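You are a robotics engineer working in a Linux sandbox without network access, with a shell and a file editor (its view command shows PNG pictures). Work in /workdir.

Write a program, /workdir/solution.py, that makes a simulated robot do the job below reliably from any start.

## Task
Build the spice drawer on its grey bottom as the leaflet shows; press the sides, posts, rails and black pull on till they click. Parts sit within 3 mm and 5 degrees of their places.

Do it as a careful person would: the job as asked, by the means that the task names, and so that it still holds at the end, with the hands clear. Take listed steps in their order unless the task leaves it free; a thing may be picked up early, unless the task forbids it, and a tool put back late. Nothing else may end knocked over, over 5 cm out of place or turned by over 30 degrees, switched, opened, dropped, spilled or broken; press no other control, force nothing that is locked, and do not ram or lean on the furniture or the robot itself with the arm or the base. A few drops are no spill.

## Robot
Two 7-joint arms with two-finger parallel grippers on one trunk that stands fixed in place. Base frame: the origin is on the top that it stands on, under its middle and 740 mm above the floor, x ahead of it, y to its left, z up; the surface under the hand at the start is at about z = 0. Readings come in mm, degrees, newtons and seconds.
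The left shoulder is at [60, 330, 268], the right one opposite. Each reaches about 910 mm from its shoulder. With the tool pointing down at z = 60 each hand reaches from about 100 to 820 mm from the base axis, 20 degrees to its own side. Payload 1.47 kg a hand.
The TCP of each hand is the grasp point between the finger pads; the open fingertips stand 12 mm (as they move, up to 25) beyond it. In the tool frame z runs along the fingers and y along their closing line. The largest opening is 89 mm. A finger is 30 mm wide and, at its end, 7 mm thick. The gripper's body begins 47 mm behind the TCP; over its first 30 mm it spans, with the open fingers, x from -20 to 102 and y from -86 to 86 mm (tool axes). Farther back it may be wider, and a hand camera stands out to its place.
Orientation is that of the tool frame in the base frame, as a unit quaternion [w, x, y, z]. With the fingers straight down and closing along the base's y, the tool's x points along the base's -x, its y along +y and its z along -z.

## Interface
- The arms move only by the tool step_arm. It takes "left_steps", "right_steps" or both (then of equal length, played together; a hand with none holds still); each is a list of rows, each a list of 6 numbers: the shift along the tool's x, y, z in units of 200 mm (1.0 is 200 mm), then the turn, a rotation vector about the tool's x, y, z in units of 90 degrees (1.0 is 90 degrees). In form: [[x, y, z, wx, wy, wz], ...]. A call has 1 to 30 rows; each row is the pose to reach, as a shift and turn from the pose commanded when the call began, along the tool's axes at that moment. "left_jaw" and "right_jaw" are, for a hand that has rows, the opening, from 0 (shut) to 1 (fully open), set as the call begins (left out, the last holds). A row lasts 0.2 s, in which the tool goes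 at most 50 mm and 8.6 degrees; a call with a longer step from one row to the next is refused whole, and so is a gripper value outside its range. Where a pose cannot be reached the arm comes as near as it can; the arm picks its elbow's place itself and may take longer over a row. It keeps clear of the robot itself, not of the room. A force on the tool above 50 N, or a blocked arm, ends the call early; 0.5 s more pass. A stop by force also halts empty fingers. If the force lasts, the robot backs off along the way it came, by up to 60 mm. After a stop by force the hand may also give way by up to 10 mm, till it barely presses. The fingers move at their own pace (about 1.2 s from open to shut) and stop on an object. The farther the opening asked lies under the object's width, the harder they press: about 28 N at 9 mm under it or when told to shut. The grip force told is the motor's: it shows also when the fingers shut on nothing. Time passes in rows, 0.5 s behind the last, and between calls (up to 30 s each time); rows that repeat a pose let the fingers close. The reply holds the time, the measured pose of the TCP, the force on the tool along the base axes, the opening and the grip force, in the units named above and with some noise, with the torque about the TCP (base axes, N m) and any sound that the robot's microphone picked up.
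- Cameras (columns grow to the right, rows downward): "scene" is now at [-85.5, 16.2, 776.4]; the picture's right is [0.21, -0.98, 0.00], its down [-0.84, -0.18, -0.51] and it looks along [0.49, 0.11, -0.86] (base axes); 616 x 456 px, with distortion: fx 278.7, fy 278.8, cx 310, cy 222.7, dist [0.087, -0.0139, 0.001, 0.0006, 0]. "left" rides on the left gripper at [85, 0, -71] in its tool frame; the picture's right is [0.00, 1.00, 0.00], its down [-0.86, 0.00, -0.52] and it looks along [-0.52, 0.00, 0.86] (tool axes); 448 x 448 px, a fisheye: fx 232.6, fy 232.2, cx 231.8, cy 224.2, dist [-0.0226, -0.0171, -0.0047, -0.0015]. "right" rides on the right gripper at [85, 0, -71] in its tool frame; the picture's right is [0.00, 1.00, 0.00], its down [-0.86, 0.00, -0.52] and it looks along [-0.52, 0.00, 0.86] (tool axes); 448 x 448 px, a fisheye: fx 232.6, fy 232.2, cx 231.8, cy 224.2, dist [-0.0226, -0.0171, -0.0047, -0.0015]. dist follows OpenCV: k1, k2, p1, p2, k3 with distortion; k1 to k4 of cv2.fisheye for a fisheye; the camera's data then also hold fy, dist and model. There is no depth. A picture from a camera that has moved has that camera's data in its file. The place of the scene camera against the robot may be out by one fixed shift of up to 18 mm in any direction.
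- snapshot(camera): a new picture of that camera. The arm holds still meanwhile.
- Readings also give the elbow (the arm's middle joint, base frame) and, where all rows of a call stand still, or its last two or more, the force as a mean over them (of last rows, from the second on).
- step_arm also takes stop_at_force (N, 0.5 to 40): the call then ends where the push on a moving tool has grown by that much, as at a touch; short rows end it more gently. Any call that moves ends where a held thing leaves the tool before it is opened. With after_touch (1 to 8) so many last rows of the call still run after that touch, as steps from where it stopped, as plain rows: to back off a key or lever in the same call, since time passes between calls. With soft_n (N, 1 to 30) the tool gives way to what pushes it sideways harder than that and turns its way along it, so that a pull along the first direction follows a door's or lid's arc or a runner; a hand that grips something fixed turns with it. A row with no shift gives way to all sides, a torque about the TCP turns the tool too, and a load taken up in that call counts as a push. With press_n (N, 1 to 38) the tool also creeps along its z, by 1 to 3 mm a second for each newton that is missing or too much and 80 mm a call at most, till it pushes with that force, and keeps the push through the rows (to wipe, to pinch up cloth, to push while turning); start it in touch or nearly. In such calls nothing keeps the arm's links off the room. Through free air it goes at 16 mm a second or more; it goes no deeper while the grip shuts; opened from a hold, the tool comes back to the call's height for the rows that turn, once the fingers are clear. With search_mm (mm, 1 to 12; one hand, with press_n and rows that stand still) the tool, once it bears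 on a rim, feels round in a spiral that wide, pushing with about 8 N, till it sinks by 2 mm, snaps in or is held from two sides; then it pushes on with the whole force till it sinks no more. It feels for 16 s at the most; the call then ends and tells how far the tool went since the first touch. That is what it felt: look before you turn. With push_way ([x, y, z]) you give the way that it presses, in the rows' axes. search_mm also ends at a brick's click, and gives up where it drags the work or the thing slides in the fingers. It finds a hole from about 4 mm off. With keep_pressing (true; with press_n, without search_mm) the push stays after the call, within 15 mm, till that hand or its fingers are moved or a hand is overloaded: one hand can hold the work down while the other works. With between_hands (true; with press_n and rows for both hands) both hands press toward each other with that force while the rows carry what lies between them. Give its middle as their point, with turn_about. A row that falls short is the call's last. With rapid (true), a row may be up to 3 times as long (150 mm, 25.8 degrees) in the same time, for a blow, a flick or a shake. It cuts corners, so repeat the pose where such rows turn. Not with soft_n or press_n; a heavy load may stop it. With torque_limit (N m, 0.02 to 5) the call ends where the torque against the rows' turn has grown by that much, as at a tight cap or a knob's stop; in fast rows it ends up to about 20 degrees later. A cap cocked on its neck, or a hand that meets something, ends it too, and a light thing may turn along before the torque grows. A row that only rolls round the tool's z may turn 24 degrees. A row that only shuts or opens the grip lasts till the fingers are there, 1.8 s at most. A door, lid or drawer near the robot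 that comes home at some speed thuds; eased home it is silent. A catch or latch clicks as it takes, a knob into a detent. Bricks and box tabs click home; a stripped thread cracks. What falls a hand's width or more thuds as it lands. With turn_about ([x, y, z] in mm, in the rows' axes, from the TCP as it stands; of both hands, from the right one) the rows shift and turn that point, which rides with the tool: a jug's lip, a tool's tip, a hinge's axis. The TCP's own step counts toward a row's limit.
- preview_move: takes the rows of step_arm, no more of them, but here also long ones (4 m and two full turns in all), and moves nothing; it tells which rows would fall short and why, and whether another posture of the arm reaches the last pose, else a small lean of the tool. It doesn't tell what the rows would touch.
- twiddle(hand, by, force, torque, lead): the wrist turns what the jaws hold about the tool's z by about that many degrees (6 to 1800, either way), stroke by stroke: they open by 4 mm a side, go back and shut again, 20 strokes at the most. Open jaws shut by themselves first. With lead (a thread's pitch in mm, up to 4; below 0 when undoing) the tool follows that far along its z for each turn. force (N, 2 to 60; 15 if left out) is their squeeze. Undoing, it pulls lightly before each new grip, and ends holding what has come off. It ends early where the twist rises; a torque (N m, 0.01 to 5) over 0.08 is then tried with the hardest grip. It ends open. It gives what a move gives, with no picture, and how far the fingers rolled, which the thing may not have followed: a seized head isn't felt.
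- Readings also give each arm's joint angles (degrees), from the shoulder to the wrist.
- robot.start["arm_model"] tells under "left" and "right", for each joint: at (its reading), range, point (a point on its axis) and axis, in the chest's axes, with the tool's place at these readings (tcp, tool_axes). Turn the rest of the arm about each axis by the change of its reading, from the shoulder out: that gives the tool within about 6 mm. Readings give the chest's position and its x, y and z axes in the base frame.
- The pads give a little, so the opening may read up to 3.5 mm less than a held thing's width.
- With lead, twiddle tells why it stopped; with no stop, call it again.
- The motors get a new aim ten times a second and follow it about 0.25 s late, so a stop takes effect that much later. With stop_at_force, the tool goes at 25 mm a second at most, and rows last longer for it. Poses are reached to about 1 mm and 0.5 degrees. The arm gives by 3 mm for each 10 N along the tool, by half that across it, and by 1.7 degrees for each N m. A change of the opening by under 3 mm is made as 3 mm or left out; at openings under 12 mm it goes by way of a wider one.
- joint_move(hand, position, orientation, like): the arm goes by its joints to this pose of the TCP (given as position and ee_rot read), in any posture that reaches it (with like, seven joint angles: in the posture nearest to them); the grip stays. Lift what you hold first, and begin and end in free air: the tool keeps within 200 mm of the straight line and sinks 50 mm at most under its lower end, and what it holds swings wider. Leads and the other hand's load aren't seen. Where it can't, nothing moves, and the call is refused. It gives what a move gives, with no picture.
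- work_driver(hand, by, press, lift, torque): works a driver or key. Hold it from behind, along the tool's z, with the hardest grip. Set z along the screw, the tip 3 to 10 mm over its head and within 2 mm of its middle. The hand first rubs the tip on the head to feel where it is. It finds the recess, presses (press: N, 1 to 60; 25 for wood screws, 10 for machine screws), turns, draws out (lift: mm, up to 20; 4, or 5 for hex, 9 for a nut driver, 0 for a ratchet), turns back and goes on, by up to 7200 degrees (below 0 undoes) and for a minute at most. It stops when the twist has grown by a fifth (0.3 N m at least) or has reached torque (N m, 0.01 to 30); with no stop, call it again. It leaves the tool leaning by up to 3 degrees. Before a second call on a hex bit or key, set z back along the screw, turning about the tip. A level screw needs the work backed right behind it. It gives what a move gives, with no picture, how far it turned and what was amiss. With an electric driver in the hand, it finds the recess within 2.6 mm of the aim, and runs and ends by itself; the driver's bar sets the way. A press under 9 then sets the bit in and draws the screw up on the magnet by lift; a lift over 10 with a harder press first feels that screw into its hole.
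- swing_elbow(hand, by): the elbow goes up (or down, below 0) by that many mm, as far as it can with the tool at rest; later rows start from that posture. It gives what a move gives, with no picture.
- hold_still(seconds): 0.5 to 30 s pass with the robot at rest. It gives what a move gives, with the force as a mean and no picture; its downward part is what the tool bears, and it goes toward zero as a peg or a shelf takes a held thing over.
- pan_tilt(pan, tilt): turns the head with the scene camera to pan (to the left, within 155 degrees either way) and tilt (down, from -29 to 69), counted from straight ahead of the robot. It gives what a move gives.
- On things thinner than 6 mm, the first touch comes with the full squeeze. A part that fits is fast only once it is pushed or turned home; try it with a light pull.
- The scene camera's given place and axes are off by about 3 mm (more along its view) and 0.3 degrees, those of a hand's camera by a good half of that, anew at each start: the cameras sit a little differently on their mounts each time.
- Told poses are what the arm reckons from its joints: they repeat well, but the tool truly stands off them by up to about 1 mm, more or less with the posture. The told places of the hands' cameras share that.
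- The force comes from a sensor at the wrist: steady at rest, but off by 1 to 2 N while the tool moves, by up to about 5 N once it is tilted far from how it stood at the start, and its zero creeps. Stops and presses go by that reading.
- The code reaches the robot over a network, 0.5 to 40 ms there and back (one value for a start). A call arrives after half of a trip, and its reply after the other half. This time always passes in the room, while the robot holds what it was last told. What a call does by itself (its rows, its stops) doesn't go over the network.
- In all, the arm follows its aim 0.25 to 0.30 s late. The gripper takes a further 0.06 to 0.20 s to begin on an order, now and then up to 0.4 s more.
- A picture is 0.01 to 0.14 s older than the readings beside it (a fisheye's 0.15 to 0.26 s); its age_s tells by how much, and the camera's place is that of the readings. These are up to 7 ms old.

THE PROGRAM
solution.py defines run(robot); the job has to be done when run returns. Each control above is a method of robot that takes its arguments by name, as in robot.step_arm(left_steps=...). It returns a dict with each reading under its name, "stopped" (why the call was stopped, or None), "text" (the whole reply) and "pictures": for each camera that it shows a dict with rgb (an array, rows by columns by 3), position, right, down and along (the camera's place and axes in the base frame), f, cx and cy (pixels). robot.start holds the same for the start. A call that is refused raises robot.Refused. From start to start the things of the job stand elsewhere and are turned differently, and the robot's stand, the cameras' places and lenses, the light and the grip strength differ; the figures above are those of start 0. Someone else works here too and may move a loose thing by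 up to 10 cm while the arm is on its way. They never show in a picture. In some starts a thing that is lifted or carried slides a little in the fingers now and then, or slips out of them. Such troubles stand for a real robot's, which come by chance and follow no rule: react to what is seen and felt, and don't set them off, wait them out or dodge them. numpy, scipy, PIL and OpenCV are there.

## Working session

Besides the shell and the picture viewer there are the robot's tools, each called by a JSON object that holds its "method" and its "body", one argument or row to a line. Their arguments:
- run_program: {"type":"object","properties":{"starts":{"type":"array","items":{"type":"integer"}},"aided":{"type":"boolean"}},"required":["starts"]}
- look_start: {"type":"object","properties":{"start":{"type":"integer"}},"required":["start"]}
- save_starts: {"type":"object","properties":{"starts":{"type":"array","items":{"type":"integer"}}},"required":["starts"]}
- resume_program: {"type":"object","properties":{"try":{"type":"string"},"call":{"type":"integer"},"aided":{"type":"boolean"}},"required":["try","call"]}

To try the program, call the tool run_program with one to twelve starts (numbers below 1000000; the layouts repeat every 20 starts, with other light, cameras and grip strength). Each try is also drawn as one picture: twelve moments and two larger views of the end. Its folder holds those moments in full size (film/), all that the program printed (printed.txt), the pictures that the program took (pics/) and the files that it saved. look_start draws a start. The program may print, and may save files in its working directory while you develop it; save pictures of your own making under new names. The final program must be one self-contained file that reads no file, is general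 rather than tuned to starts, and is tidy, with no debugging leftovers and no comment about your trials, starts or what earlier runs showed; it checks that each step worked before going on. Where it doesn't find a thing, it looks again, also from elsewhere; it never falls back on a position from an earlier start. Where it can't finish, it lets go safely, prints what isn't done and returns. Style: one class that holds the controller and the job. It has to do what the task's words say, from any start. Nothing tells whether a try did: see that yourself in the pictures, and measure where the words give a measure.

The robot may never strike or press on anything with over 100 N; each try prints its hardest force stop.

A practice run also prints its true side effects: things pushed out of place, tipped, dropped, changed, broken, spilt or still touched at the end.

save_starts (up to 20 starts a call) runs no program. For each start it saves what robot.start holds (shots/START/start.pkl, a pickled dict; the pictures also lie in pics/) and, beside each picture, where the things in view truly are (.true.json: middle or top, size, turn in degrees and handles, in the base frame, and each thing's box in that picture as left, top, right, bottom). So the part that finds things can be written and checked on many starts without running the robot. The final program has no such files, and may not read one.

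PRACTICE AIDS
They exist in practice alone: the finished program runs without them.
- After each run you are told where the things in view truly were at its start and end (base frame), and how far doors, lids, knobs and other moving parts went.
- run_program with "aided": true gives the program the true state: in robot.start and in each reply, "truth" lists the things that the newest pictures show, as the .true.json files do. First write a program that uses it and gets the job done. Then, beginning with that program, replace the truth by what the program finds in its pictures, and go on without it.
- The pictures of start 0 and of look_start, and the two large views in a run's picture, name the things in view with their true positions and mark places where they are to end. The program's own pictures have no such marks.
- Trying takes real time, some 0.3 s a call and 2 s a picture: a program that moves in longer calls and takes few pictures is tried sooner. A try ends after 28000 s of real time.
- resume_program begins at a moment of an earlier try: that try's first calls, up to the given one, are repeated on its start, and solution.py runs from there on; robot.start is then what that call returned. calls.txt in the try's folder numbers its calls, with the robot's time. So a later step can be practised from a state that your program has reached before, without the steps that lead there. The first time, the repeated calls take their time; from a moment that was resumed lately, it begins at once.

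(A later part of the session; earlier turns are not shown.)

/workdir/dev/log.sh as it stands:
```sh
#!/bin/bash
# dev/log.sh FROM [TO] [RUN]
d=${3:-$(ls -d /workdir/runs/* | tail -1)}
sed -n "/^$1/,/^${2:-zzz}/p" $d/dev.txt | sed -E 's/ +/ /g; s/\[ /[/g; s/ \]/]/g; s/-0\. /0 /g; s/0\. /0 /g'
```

```bash
cd /workdir; dev/log.sh "oak divider 1" | grep -v -E "fit see_drawer|press \[" | awk '/aim/{n++; if(n>7 && !(n%4==0)) next} !/aim|heard/{n=0} {print}' | sed 's/stopped in row.*//' | cut -c1-105 | head -150
```

```text
oak divider 1 228.4 #202
 fit <genexpr> [0.87 -0.21 -0.04 0 0 -0.01] 0.84 52
 held #209 True kept 0.83 [0.35 0.06] slid 0.86 [-0.02 1.37 2.24]
 held #211 True kept 0.80 [0.55 -0.14] slid 0.83 [0.46 1.43 1.79]
 #212 insert err [0.02 1.85 -1.49 0.23 -0.23 -0.02] [-0.1 0 4.5]
 #213 g56 aim -0.9 0.0 0.0 6.0 -1.1 | is -0.9 1.2 1.1 4.3 -2.1 | F -0.1 0.1 0.1 0.1 0.1
 #214 g56 aim -0.9 0.0 0.0 6.0 -3.3 | is -1.0 0.9 0.8 3.6 -4.6 | F 0.0 0.2 0.1 0.2 -0.1
 #215 g56 aim 0.1 0.0 0.0 -1.1 -3.3 | is -0.1 0.9 0.8 -1.6 -4.4 | F 1.4 -0.3 0.0 1.4 0.1
 #216 g56 aim 0.9 0.8 0.0 -1.1 -3.3 | is 0.9 1.9 0.8 -3.1 -4.5 | F -2.6 1.6 0.7 -0.7 0.5
 #217 g56 aim 0.3 1.6 0.3 -2.2 -3.3 | is 0.9 1.9 0.8 -4.0 -4.0 | F -0.8 0.5 0.1 -0.1 0.1
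 #218 g56 aim 0.1 1.7 0.3 -3.3 -3.3 | is 0.8 1.9 0.8 -3.9 -3.9 | F -0.8 0.2 -0.0 -0.0 0.1
 #219 insert err [0.92 0.27 -1.33 0.23 -0.12 0.11] [-0.2 0.1 0.2]
 felt [-0.24 -0.21 0 0 0 -0.35] grip [-0.35 0 -8.92 0 -0.69 0.]
 fit check [0.44 0.02 -0.23 0 0.06 0.] 0.79 46
oak divider 2 258.6 #226
 fit <genexpr> [0.88 0.18 -0.13 0 0 -0.03] 0.76 52
 held #233 True kept 0.82 [0.89 0.11] slid 0.85 [0.61 2.11 2.86]
 held #235 True kept 0.79 [0.92 0.12] slid 0.83 [0.71 1.55 2.24]
 #236 insert err [-0.18 0.68 -1.07 0.23 -0.34 0.14] [0.1 0.1 -0.]
 #237 g56 aim -0.9 0.0 0.0 6.0 -1.1 | is 0.0 0.7 0.7 4.7 -1.6 | F -0.5 -0.1 -0.5 0.1 0.8
 #238 g56 aim -1.0 0.0 -0.1 6.0 -3.3 | is -0.2 0.9 0.4 4.4 -3.8 | F -0.2 -0.0 -0.6 0.1 0.3
 #239 g56 aim 0.1 -0.2 -0.4 -1.1 -3.3 | is 0.9 0.5 0.4 -1.9 -3.7 | F 0.5 -0.7 -0.6 1.0 -0.3
 #240 g56 aim 0.7 0.6 -0.6 -1.1 -3.3 | is 0.6 0.4 0.4 -0.4 -4.4 | F 0.1 -1.3 -1.3 3.1 -0.3
 #241 g56 aim 1.1 1.4 -1.2 -1.1 -3.3 | is 0.6 0.8 -0.1 -0.2 -4.8 | F -1.6 -2.6 -1.0 2.5 0.4
 #242 g56 aim 0.7 0.1 -1.6 -2.2 -3.3 | is 0.5 0.3 -0.2 -3.6 -4.6 | F -0.4 -0.9 -0.7 0.1 -0.3
 #243 g56 aim 0.6 -0.3 -1.9 -3.3 -3.3 | is 0.6 0.4 -0.1 -3.6 -4.6 | F -0.0 -0.5 -0.1 0.5 -0.1
 #244 insert err [0.4 1.01 -0.91 0 0.01 0.12] [0.1 0 0.1]
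 felt [0.07 -1.69 0 0 0 -0.44] grip [-0.22 0 -8.73 0 -0.93 0.]
 fit check [0.62 0.18 -0.14 0 -0.09 -0.29] 0.74 46
oak divider 3 286.2 #251
 fit <genexpr> [1.19 -0.06 -0.17 0 0 -0.05] 0.67 52
 held #258 True kept 0.79 [0.26 0.25] slid 0.83 [0 0.94 1.71]
 held #260 True kept 0.83 [0.01 0.3] slid 0.84 [-0.21 0.97 1.6]
 #261 insert err [-0.38 0.79 -0.93 0.34 -0.34 0.05] [-0.1 -0.2 -0.]
 #262 g56 aim -0.9 0.0 0.0 6.0 -1.1 | is -1.0 1.1 1.5 5.2 -1.6 | F -0.3 0.1 0.0 0.1 0.2
 #263 g56 aim -1.0 0.0 0.0 6.0 -3.3 | is -1.0 1.1 1.5 5.2 -1.6 | F -2.8 0.1 0.4 0.1 3.1
 #264 g56 aim -0.9 0.0 0.8 6.0 -1.1 | is -0.7 1.1 1.5 4.1 -0.0 | F -2.7 0.1 0.2 -0.0 3.2
 #265 g56 aim -0.9 0.0 1.6 6.0 -1.1 | is -1.1 1.2 2.9 5.0 -0.5 | F -1.3 0.1 -0.5 0.1 1.0
 #266 g56 aim -1.2 0.0 1.5 6.0 -2.2 | is -1.0 1.2 3.0 5.1 -0.4 | F -3.3 0.0 0.0 0.1 3.6
 #267 g56 aim -0.9 0.0 0.4 6.0 -1.1 | is -1.0 1.3 2.6 4.9 -0.3 | F -3.6 -0.0 1.6 0.1 3.6
 #268 g56 aim -0.9 0.0 -0.6 6.0 -1.1 | is -0.9 1.2 2.4 4.7 -0.0 | F -3.6 -0.0 1.5 0.2 3.6
 #269 g56 aim -0.9 0.0 -1.4 6.0 -1.1 | is -0.9 1.1 2.3 4.7 -0.0 | F -4.0 -0.1 1.6 0.0 4.0
 #273 g56 aim -0.9 0.0 1.0 6.0 -1.1 | is -0.8 1.0 2.2 4.5 -0.1 | F -3.1 0.0 0.5 0.0 3.4
 #277 g56 aim -0.9 0.0 0.4 6.0 -1.1 | is -0.7 1.0 2.7 4.3 -0.1 | F -3.1 -0.0 -0.1 -0.0 3.2
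 #281 g56 aim -0.9 0.0 -1.5 6.0 -1.1 | is -0.7 0.6 0.5 4.3 -0.1 | F -3.1 0.0 1.4 0.2 3.4
 felt None grip [0.27 0 -8.61 0 1.5 -0.]
 held #286 True kept 0.72 [1.2 -0.07] slid 0.85 [-0.29 -2.34 0.79]
 #287 insert err [-0.69 1.38 -0.89 0.34 -0.12 0.02] [-0.1 0.1 0.1]
 #288 g56 aim 0.9 0.0 0.0 -1.1 6.0 | is 0.9 1.3 1.9 -2.2 5.6 | F -0.3 0.1 0.0 -0.0 0.2
 #289 g56 aim 0.8 0.0 0.0 -3.3 6.0 | is 1.0 1.3 1.8 -4.4 5.2 | F -0.1 -0.1 -0.1 0.2 -0.0
 #290 g56 aim -0.1 0.0 0.0 -3.3 -1.1 | is -0.0 1.3 1.0 -4.3 -2.0 | F -0.2 0.1 -0.4 -0.1 0.2
 #291 g56 aim -0.1 0.0 -0.1 -3.3 -3.3 | is 0.2 1.3 1.4 -4.7 -4.2 | F 0.5 -0.0 -0.2 0.1 0.2
 #292 insert err [0.46 1.02 -0.59 0.23 -0.12 -0.06] [0.9 0.4 0.4]
 felt [0.36 -1.02 0 0 0 -0.03] grip [0.27 0 -8.61 0 1.5 -0.]
 fit check [0.31 -0.01 0.24 0 -0.06 0.03] 0.84 46
walnut divider 1 332.2 #299
 fit <genexpr> [0.68 0.17 0.07 0 0 0.11] 0.84 50
 held #306 True kept 0.75 [-0.17 0.19] slid 0.84 [0.32 -10.09 -2.23]
 held #308 False kept 0.45 [-1.33 0.15] slid 0.77 [0.85 -10.87 3.4]
 SET DOWN #308
 STOP 
 held #315 True kept 0.77 [-1.07 0.52] slid 0.83 [-0.7 -9.35 -2.37]
 held #317 True kept 0.77 [-1.09 -0.14] slid 0.83 [-0.92 -1.4 0.8]
 #318 insert err [1.12 -1.26 -0.13 0.08 0.08 0.17] [0.3 0.1 0.4]
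 #319 g56 aim -3.0 0.0 0.0 6.0 -1.1 | is -1.5 -2.0 -0.9 6.7 -0.8 | F 0.4 -0.1 0.0 0.2 -0.1
 #320 g56 aim -2.9 0.0 0.0 6.0 -3.3 | is -1.3 -1.7 -0.6 6.2 -3.0 | F 0.7 -0.1 -0.0 0.3 -0.3
 #321 g56 aim 0.1 0.0 0.0 -1.1 -3.3 | is 1.1 -1.3 -0.2 -0.9 -3.2 | F 0.3 -0.1 -0.2 0.0 -0.2
 #322 g56 aim 0.2 0.0 0.0 -3.3 -3.3 | is 1.5 -1.4 -0.3 -2.7 -3.0 | F -0.3 -0.1 -0.0 -0.3 0.0
 #323 insert err [1.84 -0.97 0.17 0.08 0.08 0.27] [-0.4 0 -0.3]
 #324 g45 aim 0.0 0.0 0.0 -1.1 -1.1 | is 1.5 -1.5 -1.0 -0.8 -1.2 | F 0.4 -0.1 -0.2 0.5 -0.6
 #325 g45 aim 0.1 0.0 0.0 -3.3 -3.3 | is 1.6 -0.8 -0.6 -2.9 -3.1 | F 0.3 0.2 0.0 0.6 -0.6
 #326 insert err [1.47 -0.88 -0.03 0.08 0.08 0.27] [-0.1 -0.3 0.1]
 #327 g22.5 aim 0.0 0.0 0.0 -1.1 -1.1 | is 1.3 -1.1 -0.9 -0.8 -1.0 | F 0.3 0.2 -0.2 0.2 -0.5
 #328 g22.5 aim 0.1 0.0 0.0 -3.3 -3.3 | is 1.4 -0.8 -0.3 -2.9 -3.1 | F 0.5 -0.0 1.0 0.5 -0.1
 #329 insert err [1.37 -0.62 0.47 0.08 0.08 0.13] [-0.2 0 0.2]
 felt [-0.26 0.86 0 0 0 0.04] grip [27.84 0 -8.17 0 0 0.]
 fit check [0.12 -0.13 -0.44 0 -0.06 0.14] 0.88 50
walnut divider 2 378.7 #337
 fit <genexpr> [-0.31 0.4 0 0 0 0.02] 0.79 50
 held #344 True kept 0.75 [0.02 0.26] slid 0.81 [0.5 2.31 3.26]
 heard thud 389.6
 STOP 
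 held: LOST
 fit <genexpr> [-2.86 1.87 -0.07 0 0 0.02] 0.25 50
 fit <genexpr> [0.46 2.08 0.03 0 0 0.49] 0.19 45
 fit <genexpr> [0.73 -0.59 0 0 0 -0.11] 0.55 46
 fit <genexpr> [0.92 0.8 0.02 0 0 -0.07] 0.52 48
 fit <genexpr> [2.57 -0.19 0.01 0 0 -0.04] 0.77 50
 fit <genexpr> [0.52 -0.69 0 0 0 -0.1] 0.51 48
 fit <genexpr> [-3.26 -0.21 0.04 0 0 -0.03] 0.77 50
 fit <genexpr> [-0.74 0.93 0.01 0 0 -0.12] 0.54 47
 fit <genexpr> [0.61 -0.74 0.01 0 0 -0.11] 0.50 50
 fit <genexpr> [0.33 0.76 0 0 0 -0.11] 0.64 50
 held #359 True kept 0.82 [-1.44 0.3] slid 0.84 [-1.03 1.44 3.61]
 held #361 True kept 0.74 [-0.7 -0.46] slid 0.80 [-2.59 -9.44 -0.62]
 #362 insert err [-0.06 0.61 1.84 0.08 0.73 -0.04] [-0.3 -3.1 2.8]
 heard pop 414.5
 #363 g56 aim -3.0 0.0 0.0 6.0 -1.1 | is -3.4 -0.5 -0.5 5.5 -1.7 | F -2.7 0.1 0.4 -2.9 -0.1
 #364 g56 aim -3.7 0.0 0.1 6.0 -3.3 | is -4.2 0.9 0.3 6.1 -3.5 | F -2.7 0.0 0.3 -3.0 -0.0
 #365 g56 aim 0.1 0.0 0.1 -1.1 -3.3 | is -0.3 -0.5 -0.4 -0.7 -3.0 | F -3.9 -0.1 0.9 -3.0 1.3
 #366 g56 aim -0.9 0.0 0.5 -3.3 -3.3 | is -0.5 -0.0 0.0 -4.1 -4.1 | F -3.9 -0.1 -0.3 -2.9 -0.0
 #367 insert err [0.19 -0.7 -0.42 0.32 0 0.07] [0.1 2.9 -3.2]
 #368 g45 aim 0.0 0.0 0.0 -1.1 -1.1 | is 0.1 -0.6 -0.5 -1.1 -1.1 | F -2.8 0.0 0.1 -4.6 1.4
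 #369 g45 aim -0.7 0.0 0.0 -3.3 -3.3 | is -0.5 -0.3 -0.2 -3.3 -3.3 | F -2.0 -0.1 1.4 -3.8 0.8
 #370 insert err [0.71 -0.15 1.6 -0.24 0.24 -0.15] [0 0.9 -0.1]
 #371 g22.5 aim 0.0 0.0 0.0 -1.1 -1.1 | is 0.5 0.2 0.5 2.2 1.1 | F 3.2 -1.4 -0.2 1.3 2.0
 #372 g22.5 aim 0.0 0.8 0.8 -1.1 -1.1 | is 0.5 0.2 0.5 -0.0 -0.4 | F 0.4 -0.5 0.2 -1.7 1.8
 #373 g22.5 aim 0.1 0.7 0.8 -2.2 -2.2 | is 0.5 0.3 0.6 -0.0 -0.4 | F 1.7 -0.7 -0.5 -1.2 3.6
 #374 g22.5 aim 0.0 1.6 1.6 -1.1 -1.1 | is 0.5 0.3 0.7 -0.1 0.0 | F 2.0 -1.2 -0.9 -1.0 2.4
 #375 g22.5 aim 0.5 1.2 1.3 -2.2 -2.2 | is 0.5 0.4 0.7 -0.1 -0.1 | F -0.3 -0.9 -0.2 -1.7 3.6
 #376 g22.5 aim 0.0 0.4 0.4 -1.1 -1.1 | is 0.5 0.4 0.7 -0.1 0.0 | F 1.6 -1.0 -0.2 -1.4 3.8
 #377 g22.5 aim 0.0 -0.6 -0.6 -1.1 -1.1 | is 0.5 0.3 -0.0 -0.1 -0.0 | F -0.5 0.4 0.7 -2.9 2.8
 #378 g22.5 aim -0.1 -0.6 -0.4 -2.2 -2.2 | is 0.5 0.2 -0.1 -0.1 -0.0 | F 0.3 0.1 0.7 -2.7 4.4
 #382 g22.5 aim 0.0 -1.0 -1.0 -1.1 -1.1 | is 1.0 -0.8 -0.8 -0.0 -0.0 | F -0.3 0.4 1.3 -2.2 2.2
 #386 g22.5 aim 0.0 1.0 1.0 -1.1 -1.1 | is 1.0 -0.5 -0.2 0.1 -0.0 | F 2.0 -0.9 -0.7 -1.3 3.2
 #390 g22.5 aim 0.8 2.0 2.4 -2.2 -2.2 | is 0.9 0.4 0.8 -0.3 0.0 | F 0.7 -0.5 -1.8 -1.7 4.4
 #394 g22.5 aim 0.2 0.3 0.4 -2.2 -2.2 | is 0.9 0.4 0.8 -0.4 -0.1 | F 1.6 -0.6 -0.3 -1.8 4.5
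 #398 g22.5 aim 0.2 -1.7 -1.8 -2.2 -2.2 | is 1.1 -0.1 -0.4 -0.7 -0.3 | F 0.2 0.8 0.2 -2.6 4.5
 #402 g22.5 aim 0.0 -1.5 -1.5 -1.1 -1.1 | is 1.2 -0.7 -0.4 -0.6 0.0 | F -1.0 0.4 1.4 -4.7 4.8
 #406 g22.5 aim 0.0 1.5 1.5 -1.1 -1.1 | is 1.2 -0.1 0.1 -0.7 -0.1 | F 1.9 -0.6 -2.1 -3.4 5.8
 felt None grip [29.17 0 -7.79 0 1.23 -0.]
 held #410 True kept 0.69 [0.03 -0.17] slid 0.77 [0.2 -7.17 -2.45]
 #411 insert err [-0.18 -0.5 -0.37 -0.08 -0.02 0.22] [0.4 2.7 -3.]
 #412 g56 aim 3.0 0.0 0.0 -1.1 6.0 | is 2.7 -0.1 -0.6 -0.9 6.1 | F -0.2 -0.1 -0.1 -0.3 0.2
 #413 g56 aim 3.0 0.0 0.0 -3.3 6.0 | is 3.0 0.1 -0.4 -3.4 5.5 | F 0.1 -0.0 -0.0 -0.1 -0.0
 #414 g56 aim -0.1 0.0 0.0 -3.3 -1.1 | is -0.2 0.5 -0.1 -3.8 -1.5 | F -0.2 -0.2 -0.3 -0.2 0.3
 #415 g56 aim -0.1 0.0 -0.0 -3.3 -3.3 | is -0.1 -0.5 -1.1 -3.7 -3.3 | F -0.1 -0.1 -0.2 -0.0 0.3
 #416 insert err [-0.01 -0.87 -0.85 -0.08 -0.18 -0.12] [-0.1 -0.1 0.1]
 #417 g45 aim 0.0 0.0 0.0 -1.1 -1.1 | is 0.2 -0.7 -1.0 -1.7 -1.4 | F 0.1 -0.0 -0.0 -0.0 -0.2
 #418 g45 aim 0.0 0.0 0.0 -3.3 -3.3 | is 0.1 -0.6 -0.9 -4.0 -3.7 | F 0.0 -0.0 -0.0 -0.3 0.2
 #419 insert err [-0.05 -0.27 -0.35 -0.08 -0.18 -0.12] [-0.3 -0.1 0.1]
 #420 g22.5 aim 0.0 0.0 0.0 -1.1 -1.1 | is 0.2 0.0 -0.2 -1.5 -1.2 | F 0.1 0.0 0.4 -0.0 0.2
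 #421 g22.5 aim 0.0 0.0 0.0 -3.3 -3.3 | is 0.2 -0.1 -0.3 -3.6 -3.3 | F 0.0 -0.0 0.3 -0.0 0.3
 #422 insert err [0.11 -0.3 -0.45 -0.08 -0.18 -0.15] [0.1 -0.1 -0.1]
 felt [0.18 0.35 0 0 0 -0.11] grip [29.17 0 -7.79 0 1.23 -0.]
 push_home right side
 push_home left side
 heard snap 495.9
 fit check [0.9 0.05 -0.19 0 0.07 -0.35] 0.87 50
walnut divider 3 506.4 #451
 fit <genexpr> [-0.36 1.79 -0.02 0 0 -0.05] 0.25 50
 fit <genexpr> [0.81 1.92 0.02 0 0 0.6] 0.24 45
 fit <genexpr> [0.41 0.65 -0.03 0 0 0.11] 0.68 47
 fit <genexpr> [-0.5 0.29 -0.04 0 0 0.1] 0.73 43
 fit <genexpr> [1.17 -0.09 -0.04 0 0 0.05] 0.68 45
 fit <genexpr> [0.84 -0.11 -0.05 0 0 0.08] 0.65 50
 fit <genexpr> [-1.23 0.27 -0.05 0 0 0.11] 0.65 50
 fit <genexpr> [-1.89 1.01 -0.04 0 0 0.13] 0.62 50
 fit <genexpr> [1.25 0.76 0.03 0 0 0.01] 0.68 45
 fit <genexpr> [1.7 -0.42 -0.04 0 0 0.13] 0.76 42
```

```bash
cd /workdir; wc -l dev/sol.py dev/rec.py; sed -n 1,330p dev/sol.py
```

```text
  779 dev/sol.py
   65 dev/rec.py
  844 total
"""Builds the spice drawer from its kit, in the leaflet's order.

Parts are found by fitting their outlines to the hand cameras' pictures, and go in by feel.
Lengths are in mm, angles in degrees, forces in N. A part's frame sits in the middle of its top
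face with x along it; the drawer's frame is that of its bottom, x to the back and y to the left.
"""
import itertools
import math
from collections import namedtuple
from types import SimpleNamespace as Record

import cv2
import numpy as np
from numpy.linalg import inv, norm
from scipy.optimize import least_squares
from scipy.spatial.transform import Rotation


def pose(x=0.0, y=0.0, z=0.0, roll=0.0, pitch=0.0, yaw=0.0):
    T = np.eye(4)
    T[:3, :3] = Rotation.from_euler('xyz', [roll, pitch, yaw], degrees=True).as_matrix()
    T[:3, 3] = x, y, z
    return T


def figures(T):
    """The six numbers that pose() takes."""
    return np.r_[T[:3, 3], Rotation.from_matrix(T[:3, :3]).as_euler('xyz', degrees=True)]


def moved(T, points):
    return points @ T[:3, :3].T + T[:3, 3]


def raised(T, by):
    return pose(z=by) @ T


def at_height(T, z):
    return raised(T, z - T[2, 3])


def turned(T, yaw):
    """T turned about the vertical through its own origin."""
    return pose(*T[:3, 3], yaw=yaw) @ pose(*-T[:3, 3]) @ T


def levelled(T):
    return pose(*figures(T) * [1, 1, 1, 0, 0, 1])


def line(A, B, step=49.0, turn=8.5):
    """Poses from A to B, at most step and turn apart."""
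    spin = Rotation.from_matrix(A[:3, :3].T @ B[:3, :3]).as_rotvec()
    count = max(1, math.ceil(max(norm(B[:3, 3] - A[:3, 3]) / step, np.degrees(norm(spin)) / turn)))
    poses = []
    for share in np.arange(1, count + 1) / count:
        T = A + (B - A) * share
        T[:3, :3] = A[:3, :3] @ Rotation.from_rotvec(spin * share).as_matrix()
        poses.append(T)
    return poses


def stroke(a, b):
    """An edge, cut into short strokes of seven points each."""
    a, b = np.array(a, float), np.array(b, float)
    length = norm(b - a)
    trim = (b - a) * min(1 / length, 0.25)
    return np.linspace(a + trim, b - trim, 7 * math.ceil(length / 10)).reshape(-1, 7, 3)


def board(x0, x1, y0, y1, z=0.0, grooves=(), depth=0.0, height=0.0):
    """The edges of a board's top face and of the upright grooves (from, to) in its y0 face."""
    cuts = [c for a, b in grooves for c in ((a, y0, z), (a, y0 + depth, z), (b, y0 + depth, z), (b, y0, z))]
    corners = [(x0, y0, z)] + cuts + [(x1, y0, z), (x1, y1, z), (x0, y1, z)]
    uprights = [stroke((x, y0, z), (x, y0, z - height)) for groove in grooves for x in groove if height]
    return [stroke(a, b) for a, b in zip(corners, corners[1:] + corners[:1])] + uprights


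def ring(x, y, z, radius):
    angle = np.linspace(0, 2 * np.pi, 56, endpoint=False).reshape(8, 7)
    return [np.stack([x + radius * np.cos(angle), y + radius * np.sin(angle), z + 0 * angle], -1)]


def shape(edges, *boxes, mirror=1):
    """Edges to look for, and boxes (x0, x1, y0, y1, z0, z1) that hide what lies behind them."""
    flip = np.array([1, mirror, 1])
    return Record(strokes=np.concatenate(edges) * flip, boxes=np.sort(np.reshape(boxes, (-1, 3, 2)) * flip[:, None]))


SLOTS = [(x - 3.3, x + 3.3) for x in (-58.5, 0, 58.5)]
BOTTOM = shape(board(-130, 130, -131, 131) + [r for x in (-90, 60) for y in (-124, 124) for r in ring(x, y, 0, 3.2)],
               (-130, 130, -131, 131, -16, 0))
LEFT_SIDE, RIGHT_SIDE = (
    shape(board(-130, 130, -7, 7, 0, [(-121.2, -112.8), (111.7, 124.3)], 4) + ring(-85, 0, 0, 2.6) + ring(85, 0, 0, 2.6),
          (-130, 130, -7, 7, -56, 0), mirror=m) for m in (1, -1))
BACK = shape(board(-120.5, 120.5, -6, 6, 0, SLOTS, 3, 40), (-120.5, 120.5, -6, 6, -56, 0))
FRONT = shape(board(-145, -60.5, -9, 9) + board(60.5, 145, -9, 9) + [stroke((-60, y, -2.5), (60, y, -2.5)) for y in (-9, 9)]
              + board(-120.5, 120.5, -26.7, -19.1, -39, SLOTS, 3, 40),
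              (-145, 145, -9, 9, -103, -2.5), (-145, -60.5, -9, 9, -3, 0), (60.5, 145, -9, 9, -3, 0),
              (-120.5, 120.5, -26.7, -19.1, -95, -39))
OAK = shape([e for a, b in ((-115, -59.4), (-52.6, -3.4), (3.4, 52.6), (59.4, 115)) for e in board(a, b, -3, 3)],
            (-115, 115, -3, 3, -45, 0))
WALNUT = shape(board(-116.5, 116.5, -3, 3), (-116.5, 116.5, -3, 3, -45, 0))
POST = shape(ring(0, 0, 0, 2.25) + ring(0, 0, -7, 5) + [stroke((0, y, -8), (0, y, -32)) for y in (-5, 5)],
             (-3.5, 3.5, -3.5, 3.5, -32, -7))
RAIL = shape(board(-105, 105, -6, 6), (-105, 105, -6, 6, -13, 0))
PULL = shape(board(-60, 60, -19, 19), (-60, 60, -19, 19, -14.5, 0))

BOTTOM_TOP = 31.0
DOWN = pose(roll=180)
SIGN = {'left': 1, 'right': -1}
OTHER = {'left': 'right', 'right': 'left'}
SHOULDER = {hand: np.array([60, 330 * sign]) for hand, sign in SIGN.items()}
FULL_OPENING = 89.0
FINGERTIPS = 24.5
PAD_MIDDLE = 12.0
TRAVEL_HEIGHT = 185.0
ENDS = np.array([-1, 1])
ZIGZAG = [(0, y) for y in (0.8, 1.6, 0.4, -0.6, -1.4, -2.2, -1, 0, 1, 2, 2.8, 1.6, 0.4, -0.8, -2, -3, -1.5, 0, 1.5)]
LENGTHWISE = [(x, 0) for x in (0.6, -0.6, 1.2, -1.2, 0.3, -0.3, 1.8, -1.8, 0.9, -0.9, 2.4, -2.4)]
RINGS = [(0, 0)] + [(r * math.cos(a), r * math.sin(a)) for r, n in ((1.4, 6), (2.7, 10)) for a in np.arange(n) * 2 * np.pi / n]

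Gate = namedtuple('Gate', 'height edge half rubs short', defaults=[0, 0, RINGS, 0])


def leaflet():
    """The parts in the order in which they go in.

    rack and seat are a part's places in the kit and in the drawer, both in the drawer's frame; grasp is
    the TCP's x and z on it; guides are the parts that it goes into; clicks are the x at which it is pressed on.
    At a gate it has to find its way into something: it is then height over its seat, and its leading edge,
    at z = edge, reaches half to either side. rubs are the offsets at which the way in is felt for, and short
    is how far one end can keep off its wall.
    """
    parts = []

    def add(name, form, hand, rack, seat, width, grasp, gates, guides, clicks=()):
        parts.append(Record(name=name, shape=form, hand=hand, rack=pose(*rack), seat=seat, width=width, grasp=grasp,
                            gates=gates, guides=guides, clicks=clicks, place=None, done=False))

    add('left side', LEFT_SIDE, 'left', (-18, 190, 52), pose(0, 124, 56), 14, (0, 0), [Gate(9.5)], ('bottom',), [0])
    add('right side', RIGHT_SIDE, 'right', (-18, -190, 52), pose(0, -124, 56), 14, (0, 0), [Gate(9.5)], ('bottom',), [0])
    add('back', BACK, 'right', (-18, -352, 40), pose(118, 0, 56, yaw=-90), 12, (0, -10), [Gate(56, -56, 120, ZIGZAG, 1.5)], ('side',))
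    add('front', FRONT, 'left', (-18, 438, 91), pose(-139.9, 0, 95, yaw=90), 18, (0, -10), [Gate(56, -95, 120, ZIGZAG, 1.5)], ('side',))
    for n in range(3):
        add(f'oak divider {n + 1}', OAK, 'left', (-18, 232 + 40 * n, 29), pose(-0.4, 58.5 * (n - 1), 45),
            6, (0, -8), [Gate(56, -45, 114, ZIGZAG, 0.9)], ('back', 'front'))
    for n in range(3):
        add(f'walnut divider {n + 1}', WALNUT, 'right', (-18, -232 - 40 * n, 29), pose(55.6 - 56 * n, 0, 45, yaw=-90),
            6, (29, -8), [Gate(56, -45, 116, [(0, 0)] * 5, 3), Gate(45, -45, 58.5, LENGTHWISE), Gate(22.5, -22.5, 58.5, ZIGZAG)], ('oak', 'side'))
    for n, (hand, x, y) in enumerate((('right', 32, -405), ('right', 87, -405), ('left', 72, 365), ('left', 117, 365))):
        add(f'post {n + 1}', POST, hand, (x, y, 28), pose(170 * (n % 2) - 85, 124 * SIGN[hand], 88),
            10, (0, 0), [Gate(8)], (f'{hand} side',), [0])
    for hand, y in (('left', 363), ('right', -452)):
        add(f'{hand} rail', RAIL, hand, (-68, y, 9), pose(0, 124 * SIGN[hand], 94),
            12, (0, 10), [Gate(7)], (f'{hand} side',), [0, -70, 70])
    add('pull', PULL, 'right', (-88, -403, 8.3), pose(-146.9, 0, 95, yaw=-90), 38, (0, 9), [Gate(12)], ('front',), [0])
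    return parts


def project(view, points, eye=None):
    eye = view.eye if eye is None else eye
    q = (points - eye[:3, 3]) @ eye[:3, :3]
    radius = np.hypot(q[..., 0], q[..., 1]) + 1e-9
    angle = np.arctan2(radius, q[..., 2])
    bent = angle * np.polyval(view.lens, np.minimum(angle, 1.2) ** 2)
    return q[..., :2] * (bent / radius)[..., None] * view.focal + view.centre


def in_sight(view, points, solids):
    """Which points lie in the picture with neither the gripper nor one of the solids before them."""
    uv = project(view, points)
    size = view.image.shape[0]
    free = (norm(uv - view.centre, axis=-1) < 0.482 * size) & (uv[..., 1] < 0.78 * size) & (uv[..., 0] < size - 5)
    for T, boxes in solids + [view.fingers]:
        start = moved(inv(T), points)[..., None, :]
        way = moved(inv(T), view.eye[:3, 3]) - start + 1e-9
        a, b = (boxes[..., 0] + 0.9 - start) / way, (boxes[..., 1] - 0.9 - start) / way
        enter, leave = np.minimum(a, b).max(-1), np.maximum(a, b).min(-1)
        free &= ~((enter < leave) & (leave > 0) & (enter < 1)).any(-1)
    return free


def colours(view, uv):
    flat = uv.reshape(-1, uv.shape[-2], 2).astype(np.float32)
    return cv2.remap(view.image, flat, None, cv2.INTER_CUBIC).reshape(*uv.shape[:-1], 3)


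def sureness(slope, colour):
    """How surely a change of colour per pixel is an edge, from 0 to 1."""
    return slope ** 2 / (slope ** 2 + (2.5 + 0.025 * colour.mean(-1)) ** 2)


def edges_near(view, strokes, reach):
    """For each stroke: its pixel and normal, and the offsets and weights of the edges along that normal."""
    uv = project(view, strokes)
    along = np.gradient(uv, axis=1)
    normal = along[..., ::-1] * [1, -1] / (norm(along, axis=-1, keepdims=True) + 1e-9)
    steps = np.arange(-2 * reach - 2, 2 * reach + 3) / 2
    profile = colours(view, uv[:, :, None] + normal[:, :, None] * steps[:, None]).mean(1)
    slope = norm(profile[:, 2:] - profile[:, :-2], axis=-1)
    a, b, c = slope[:, :-2], slope[:, 1:-1], slope[:, 2:]
    peak = (b > a) & (b >= c)
    offset = steps[2:-2] + np.where(peak, (c - a) / (4 * (2 * b - a - c) + 1e-9), 0)
    return uv[:, 3], normal[:, 3], offset, peak * sureness(b, profile[:, 2:-2])


def fit(view, strokes, T, span, slack, solids):
    """The pose near T that lays the strokes on the picture's edges, and the share of them that are there.

    For each of the six figures of a pose, span is how far to search and slack how far it is apt to be off.
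    """
    slack = np.array(slack) + 1e-9
    strokes = strokes[in_sight(view, moved(T, strokes[:, ::3]), solids).all(1)]
    if len(strokes) < 5:
        return Record(pose=T, score=0.0)

    def rates(q, normal):
        uv = [project(view, moved(T @ pose(*q + d), strokes[:, 3])) for d in np.eye(7, 6) / 10]
        return 10 * ((uv[:6] - uv[6]) * normal).sum(-1).T

    q = np.zeros(6)
    if any(span):
        J = rates(q, edges_near(view, moved(T, strokes), 1)[1])
        reach = int(min(45, np.abs(J * span).sum(1).max() + 3))
        offset, weight = edges_near(view, moved(T, strokes), reach)[2:]
        bins = np.arange(-2 * reach, 2 * reach + 1) / 2
        counts = np.minimum(np.ceil(np.percentile(np.abs(J), 97, axis=0) * span), 18).astype(int)
        grid = np.array(list(itertools.product(*[np.linspace(-s, s, 2 * n + 1) if n else [0] for s, n in zip(span, counts)])))
        total = -0.5 * ((grid / slack) ** 2).sum(1)
        for j, o, w in zip(J, offset, weight):
            total += np.interp(grid @ j, bins, (w * np.exp(-(bins[:, None] - o) ** 2 / 1.6)).max(1), 0, 0)
        q = grid[total.argmax()]
    for width in (1.2, 0.8, 0.6, 0.5):
        uv, normal, offset, weight = edges_near(view, moved(T @ pose(*q), strokes), 3)
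        best = np.arange(len(uv)), (weight * np.exp(-offset ** 2 / 3)).argmax(1)
        offset, weight = offset[best], weight[best]
        J, step = rates(q, normal) * slack, np.zeros(6)
        for _ in range(4):
            trust = weight / (1 + ((offset - J @ step) / width) ** 2) ** 2 / 0.5 ** 2
            step = np.linalg.solve((J.T * trust) @ J + np.eye(6), (J.T * trust) @ offset - q / slack)
        q = q + step * slack
    hits = weight * np.exp(-(offset - J @ step) ** 2 / 1.5)
    return Record(pose=T @ pose(*q), score=hits.mean(), hits=hits, strokes=strokes, trust=trust, normal=normal,
                  seen=uv + normal * offset[:, None])


def sweep(view, form, T, reach, yaws, cell):
    """Level poses within reach of T at which the picture shows something like the form's top, best first."""
    strokes = form.strokes[np.abs(form.strokes[..., 2]).max(1) < 3]
    inner = int(reach / cell)
    outer = inner + int(norm(strokes, axis=-1).max() / cell) + 2
    x, y = np.mgrid[-outer:outer + 1, -outer:outer + 1] * cell
    plane = np.stack([x, y, 0 * x], -1) + T[:3, 3]
    flat = cv2.GaussianBlur(colours(view, project(view, plane)), (0, 0), 0.8)
    free = in_sight(view, plane, [])
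    dx, dy = np.gradient(flat, axis=(0, 1))
    maps = [free * sureness(0.6 * norm(dx * math.sin(a) - dy * math.cos(a), axis=-1), flat) for a in np.arange(12) * np.pi / 12]
    found = []
    for yaw in yaws:
        turn = turned(T, yaw)[:3, :3]
        total = 0
        for points in strokes @ turn.T:
            way = points[-1] - points[0]
            i, j = np.rint(points[3, :2] / cell).astype(int) + outer - inner
            total = total + maps[round(math.atan2(way[1], way[0]) * 12 / np.pi) % 12][i:i + 2 * inner + 1, j:j + 2 * inner + 1]
        for i, j in np.argwhere((total == cv2.dilate(total, np.ones((5, 5)))) & (total > 0.8 * total.max())):
            found.append((total[i, j], pose((i - inner) * cell, (j - inner) * cell) @ turned(T, yaw)))
    return [T for _, T in sorted(found, key=lambda item: -item[0])[:8]]


class DrawerBuilder:
    """Drives the two arms and builds the drawer. A step that cannot be done raises RuntimeError."""

    def __init__(self, robot):
        self.robot = robot
        self.reply = robot.start
        self.aim = {}
        self.mount = {hand: np.eye(4) for hand in SIGN}
        self.sightings = {hand: [] for hand in SIGN}
        self.parts = leaflet()
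        self.drawer = {}
        self.held = None
        self.rest = np.zeros(6)
        self.joints = 0

    # Moving

    def measured(self, hand):
        T = pose(*self.reply[f'{hand}_position'])
        T[:3, :3] = Rotation.from_quat(np.roll(self.reply[f'{hand}_ee_rot'], -1)).as_matrix()
        return T

    def tool(self, hand):
        """The tool's pose: where it is read to be, turned as it was told."""
        return pose(*self.measured(hand)[:3, 3] - self.aim[hand][:3, 3]) @ self.aim[hand]

    def load(self, hand):
        """Force and torque on the tool, less what they were at rest."""
        force = self.reply.get(f'{hand}_mean force', self.reply[f'{hand}_force'])
        return np.r_[force, self.reply[f'{hand}_torque']] - self.rest

    def tare(self, hand):
        self.rest = self.rest + self.load(hand)

    def take(self, reply):
        """Keeps a reply and counts the closed joints by ear: they snap as they close and pop as they open."""
        self.reply = reply
        sounds = str(reply.get('heard', ''))
        self.joints += sounds.count('snap') - sounds.count('pop')

    def play(self, paths, jaws=None, **options):
        """Takes each hand along its poses; tells whether the way was gone to its end."""
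        length, origin = max(map(len, paths.values())), dict(self.aim)
        for start in range(0, length, 30):
            call = {f'{hand}_jaw': min(1.0, opening / FULL_OPENING) for hand, opening in (jaws or {}).items()}
            for hand, path in paths.items():
                poses = (path + path[-1:] * length)[start:min(start + 30, length)]
                steps = [inv(self.aim[hand]) @ T for T in poses]
                call[f'{hand}_steps'] = [np.r_[T[:3, 3] / 200, Rotation.from_matrix(T[:3, :3]).as_rotvec(degrees=True) / 90].tolist()
                                         for T in steps]
                self.aim[hand] = poses[-1]
            self.take(self.robot.step_arm(**call, **options))
            if self.reply['stopped']:
                self.aim.update({hand: self.stopping_place(hand, [origin[hand]] + path) for hand, path in paths.items()})
                return False
        return 'out of reach' not in self.reply['text']

    def stopping_place(self, hand, path):
```

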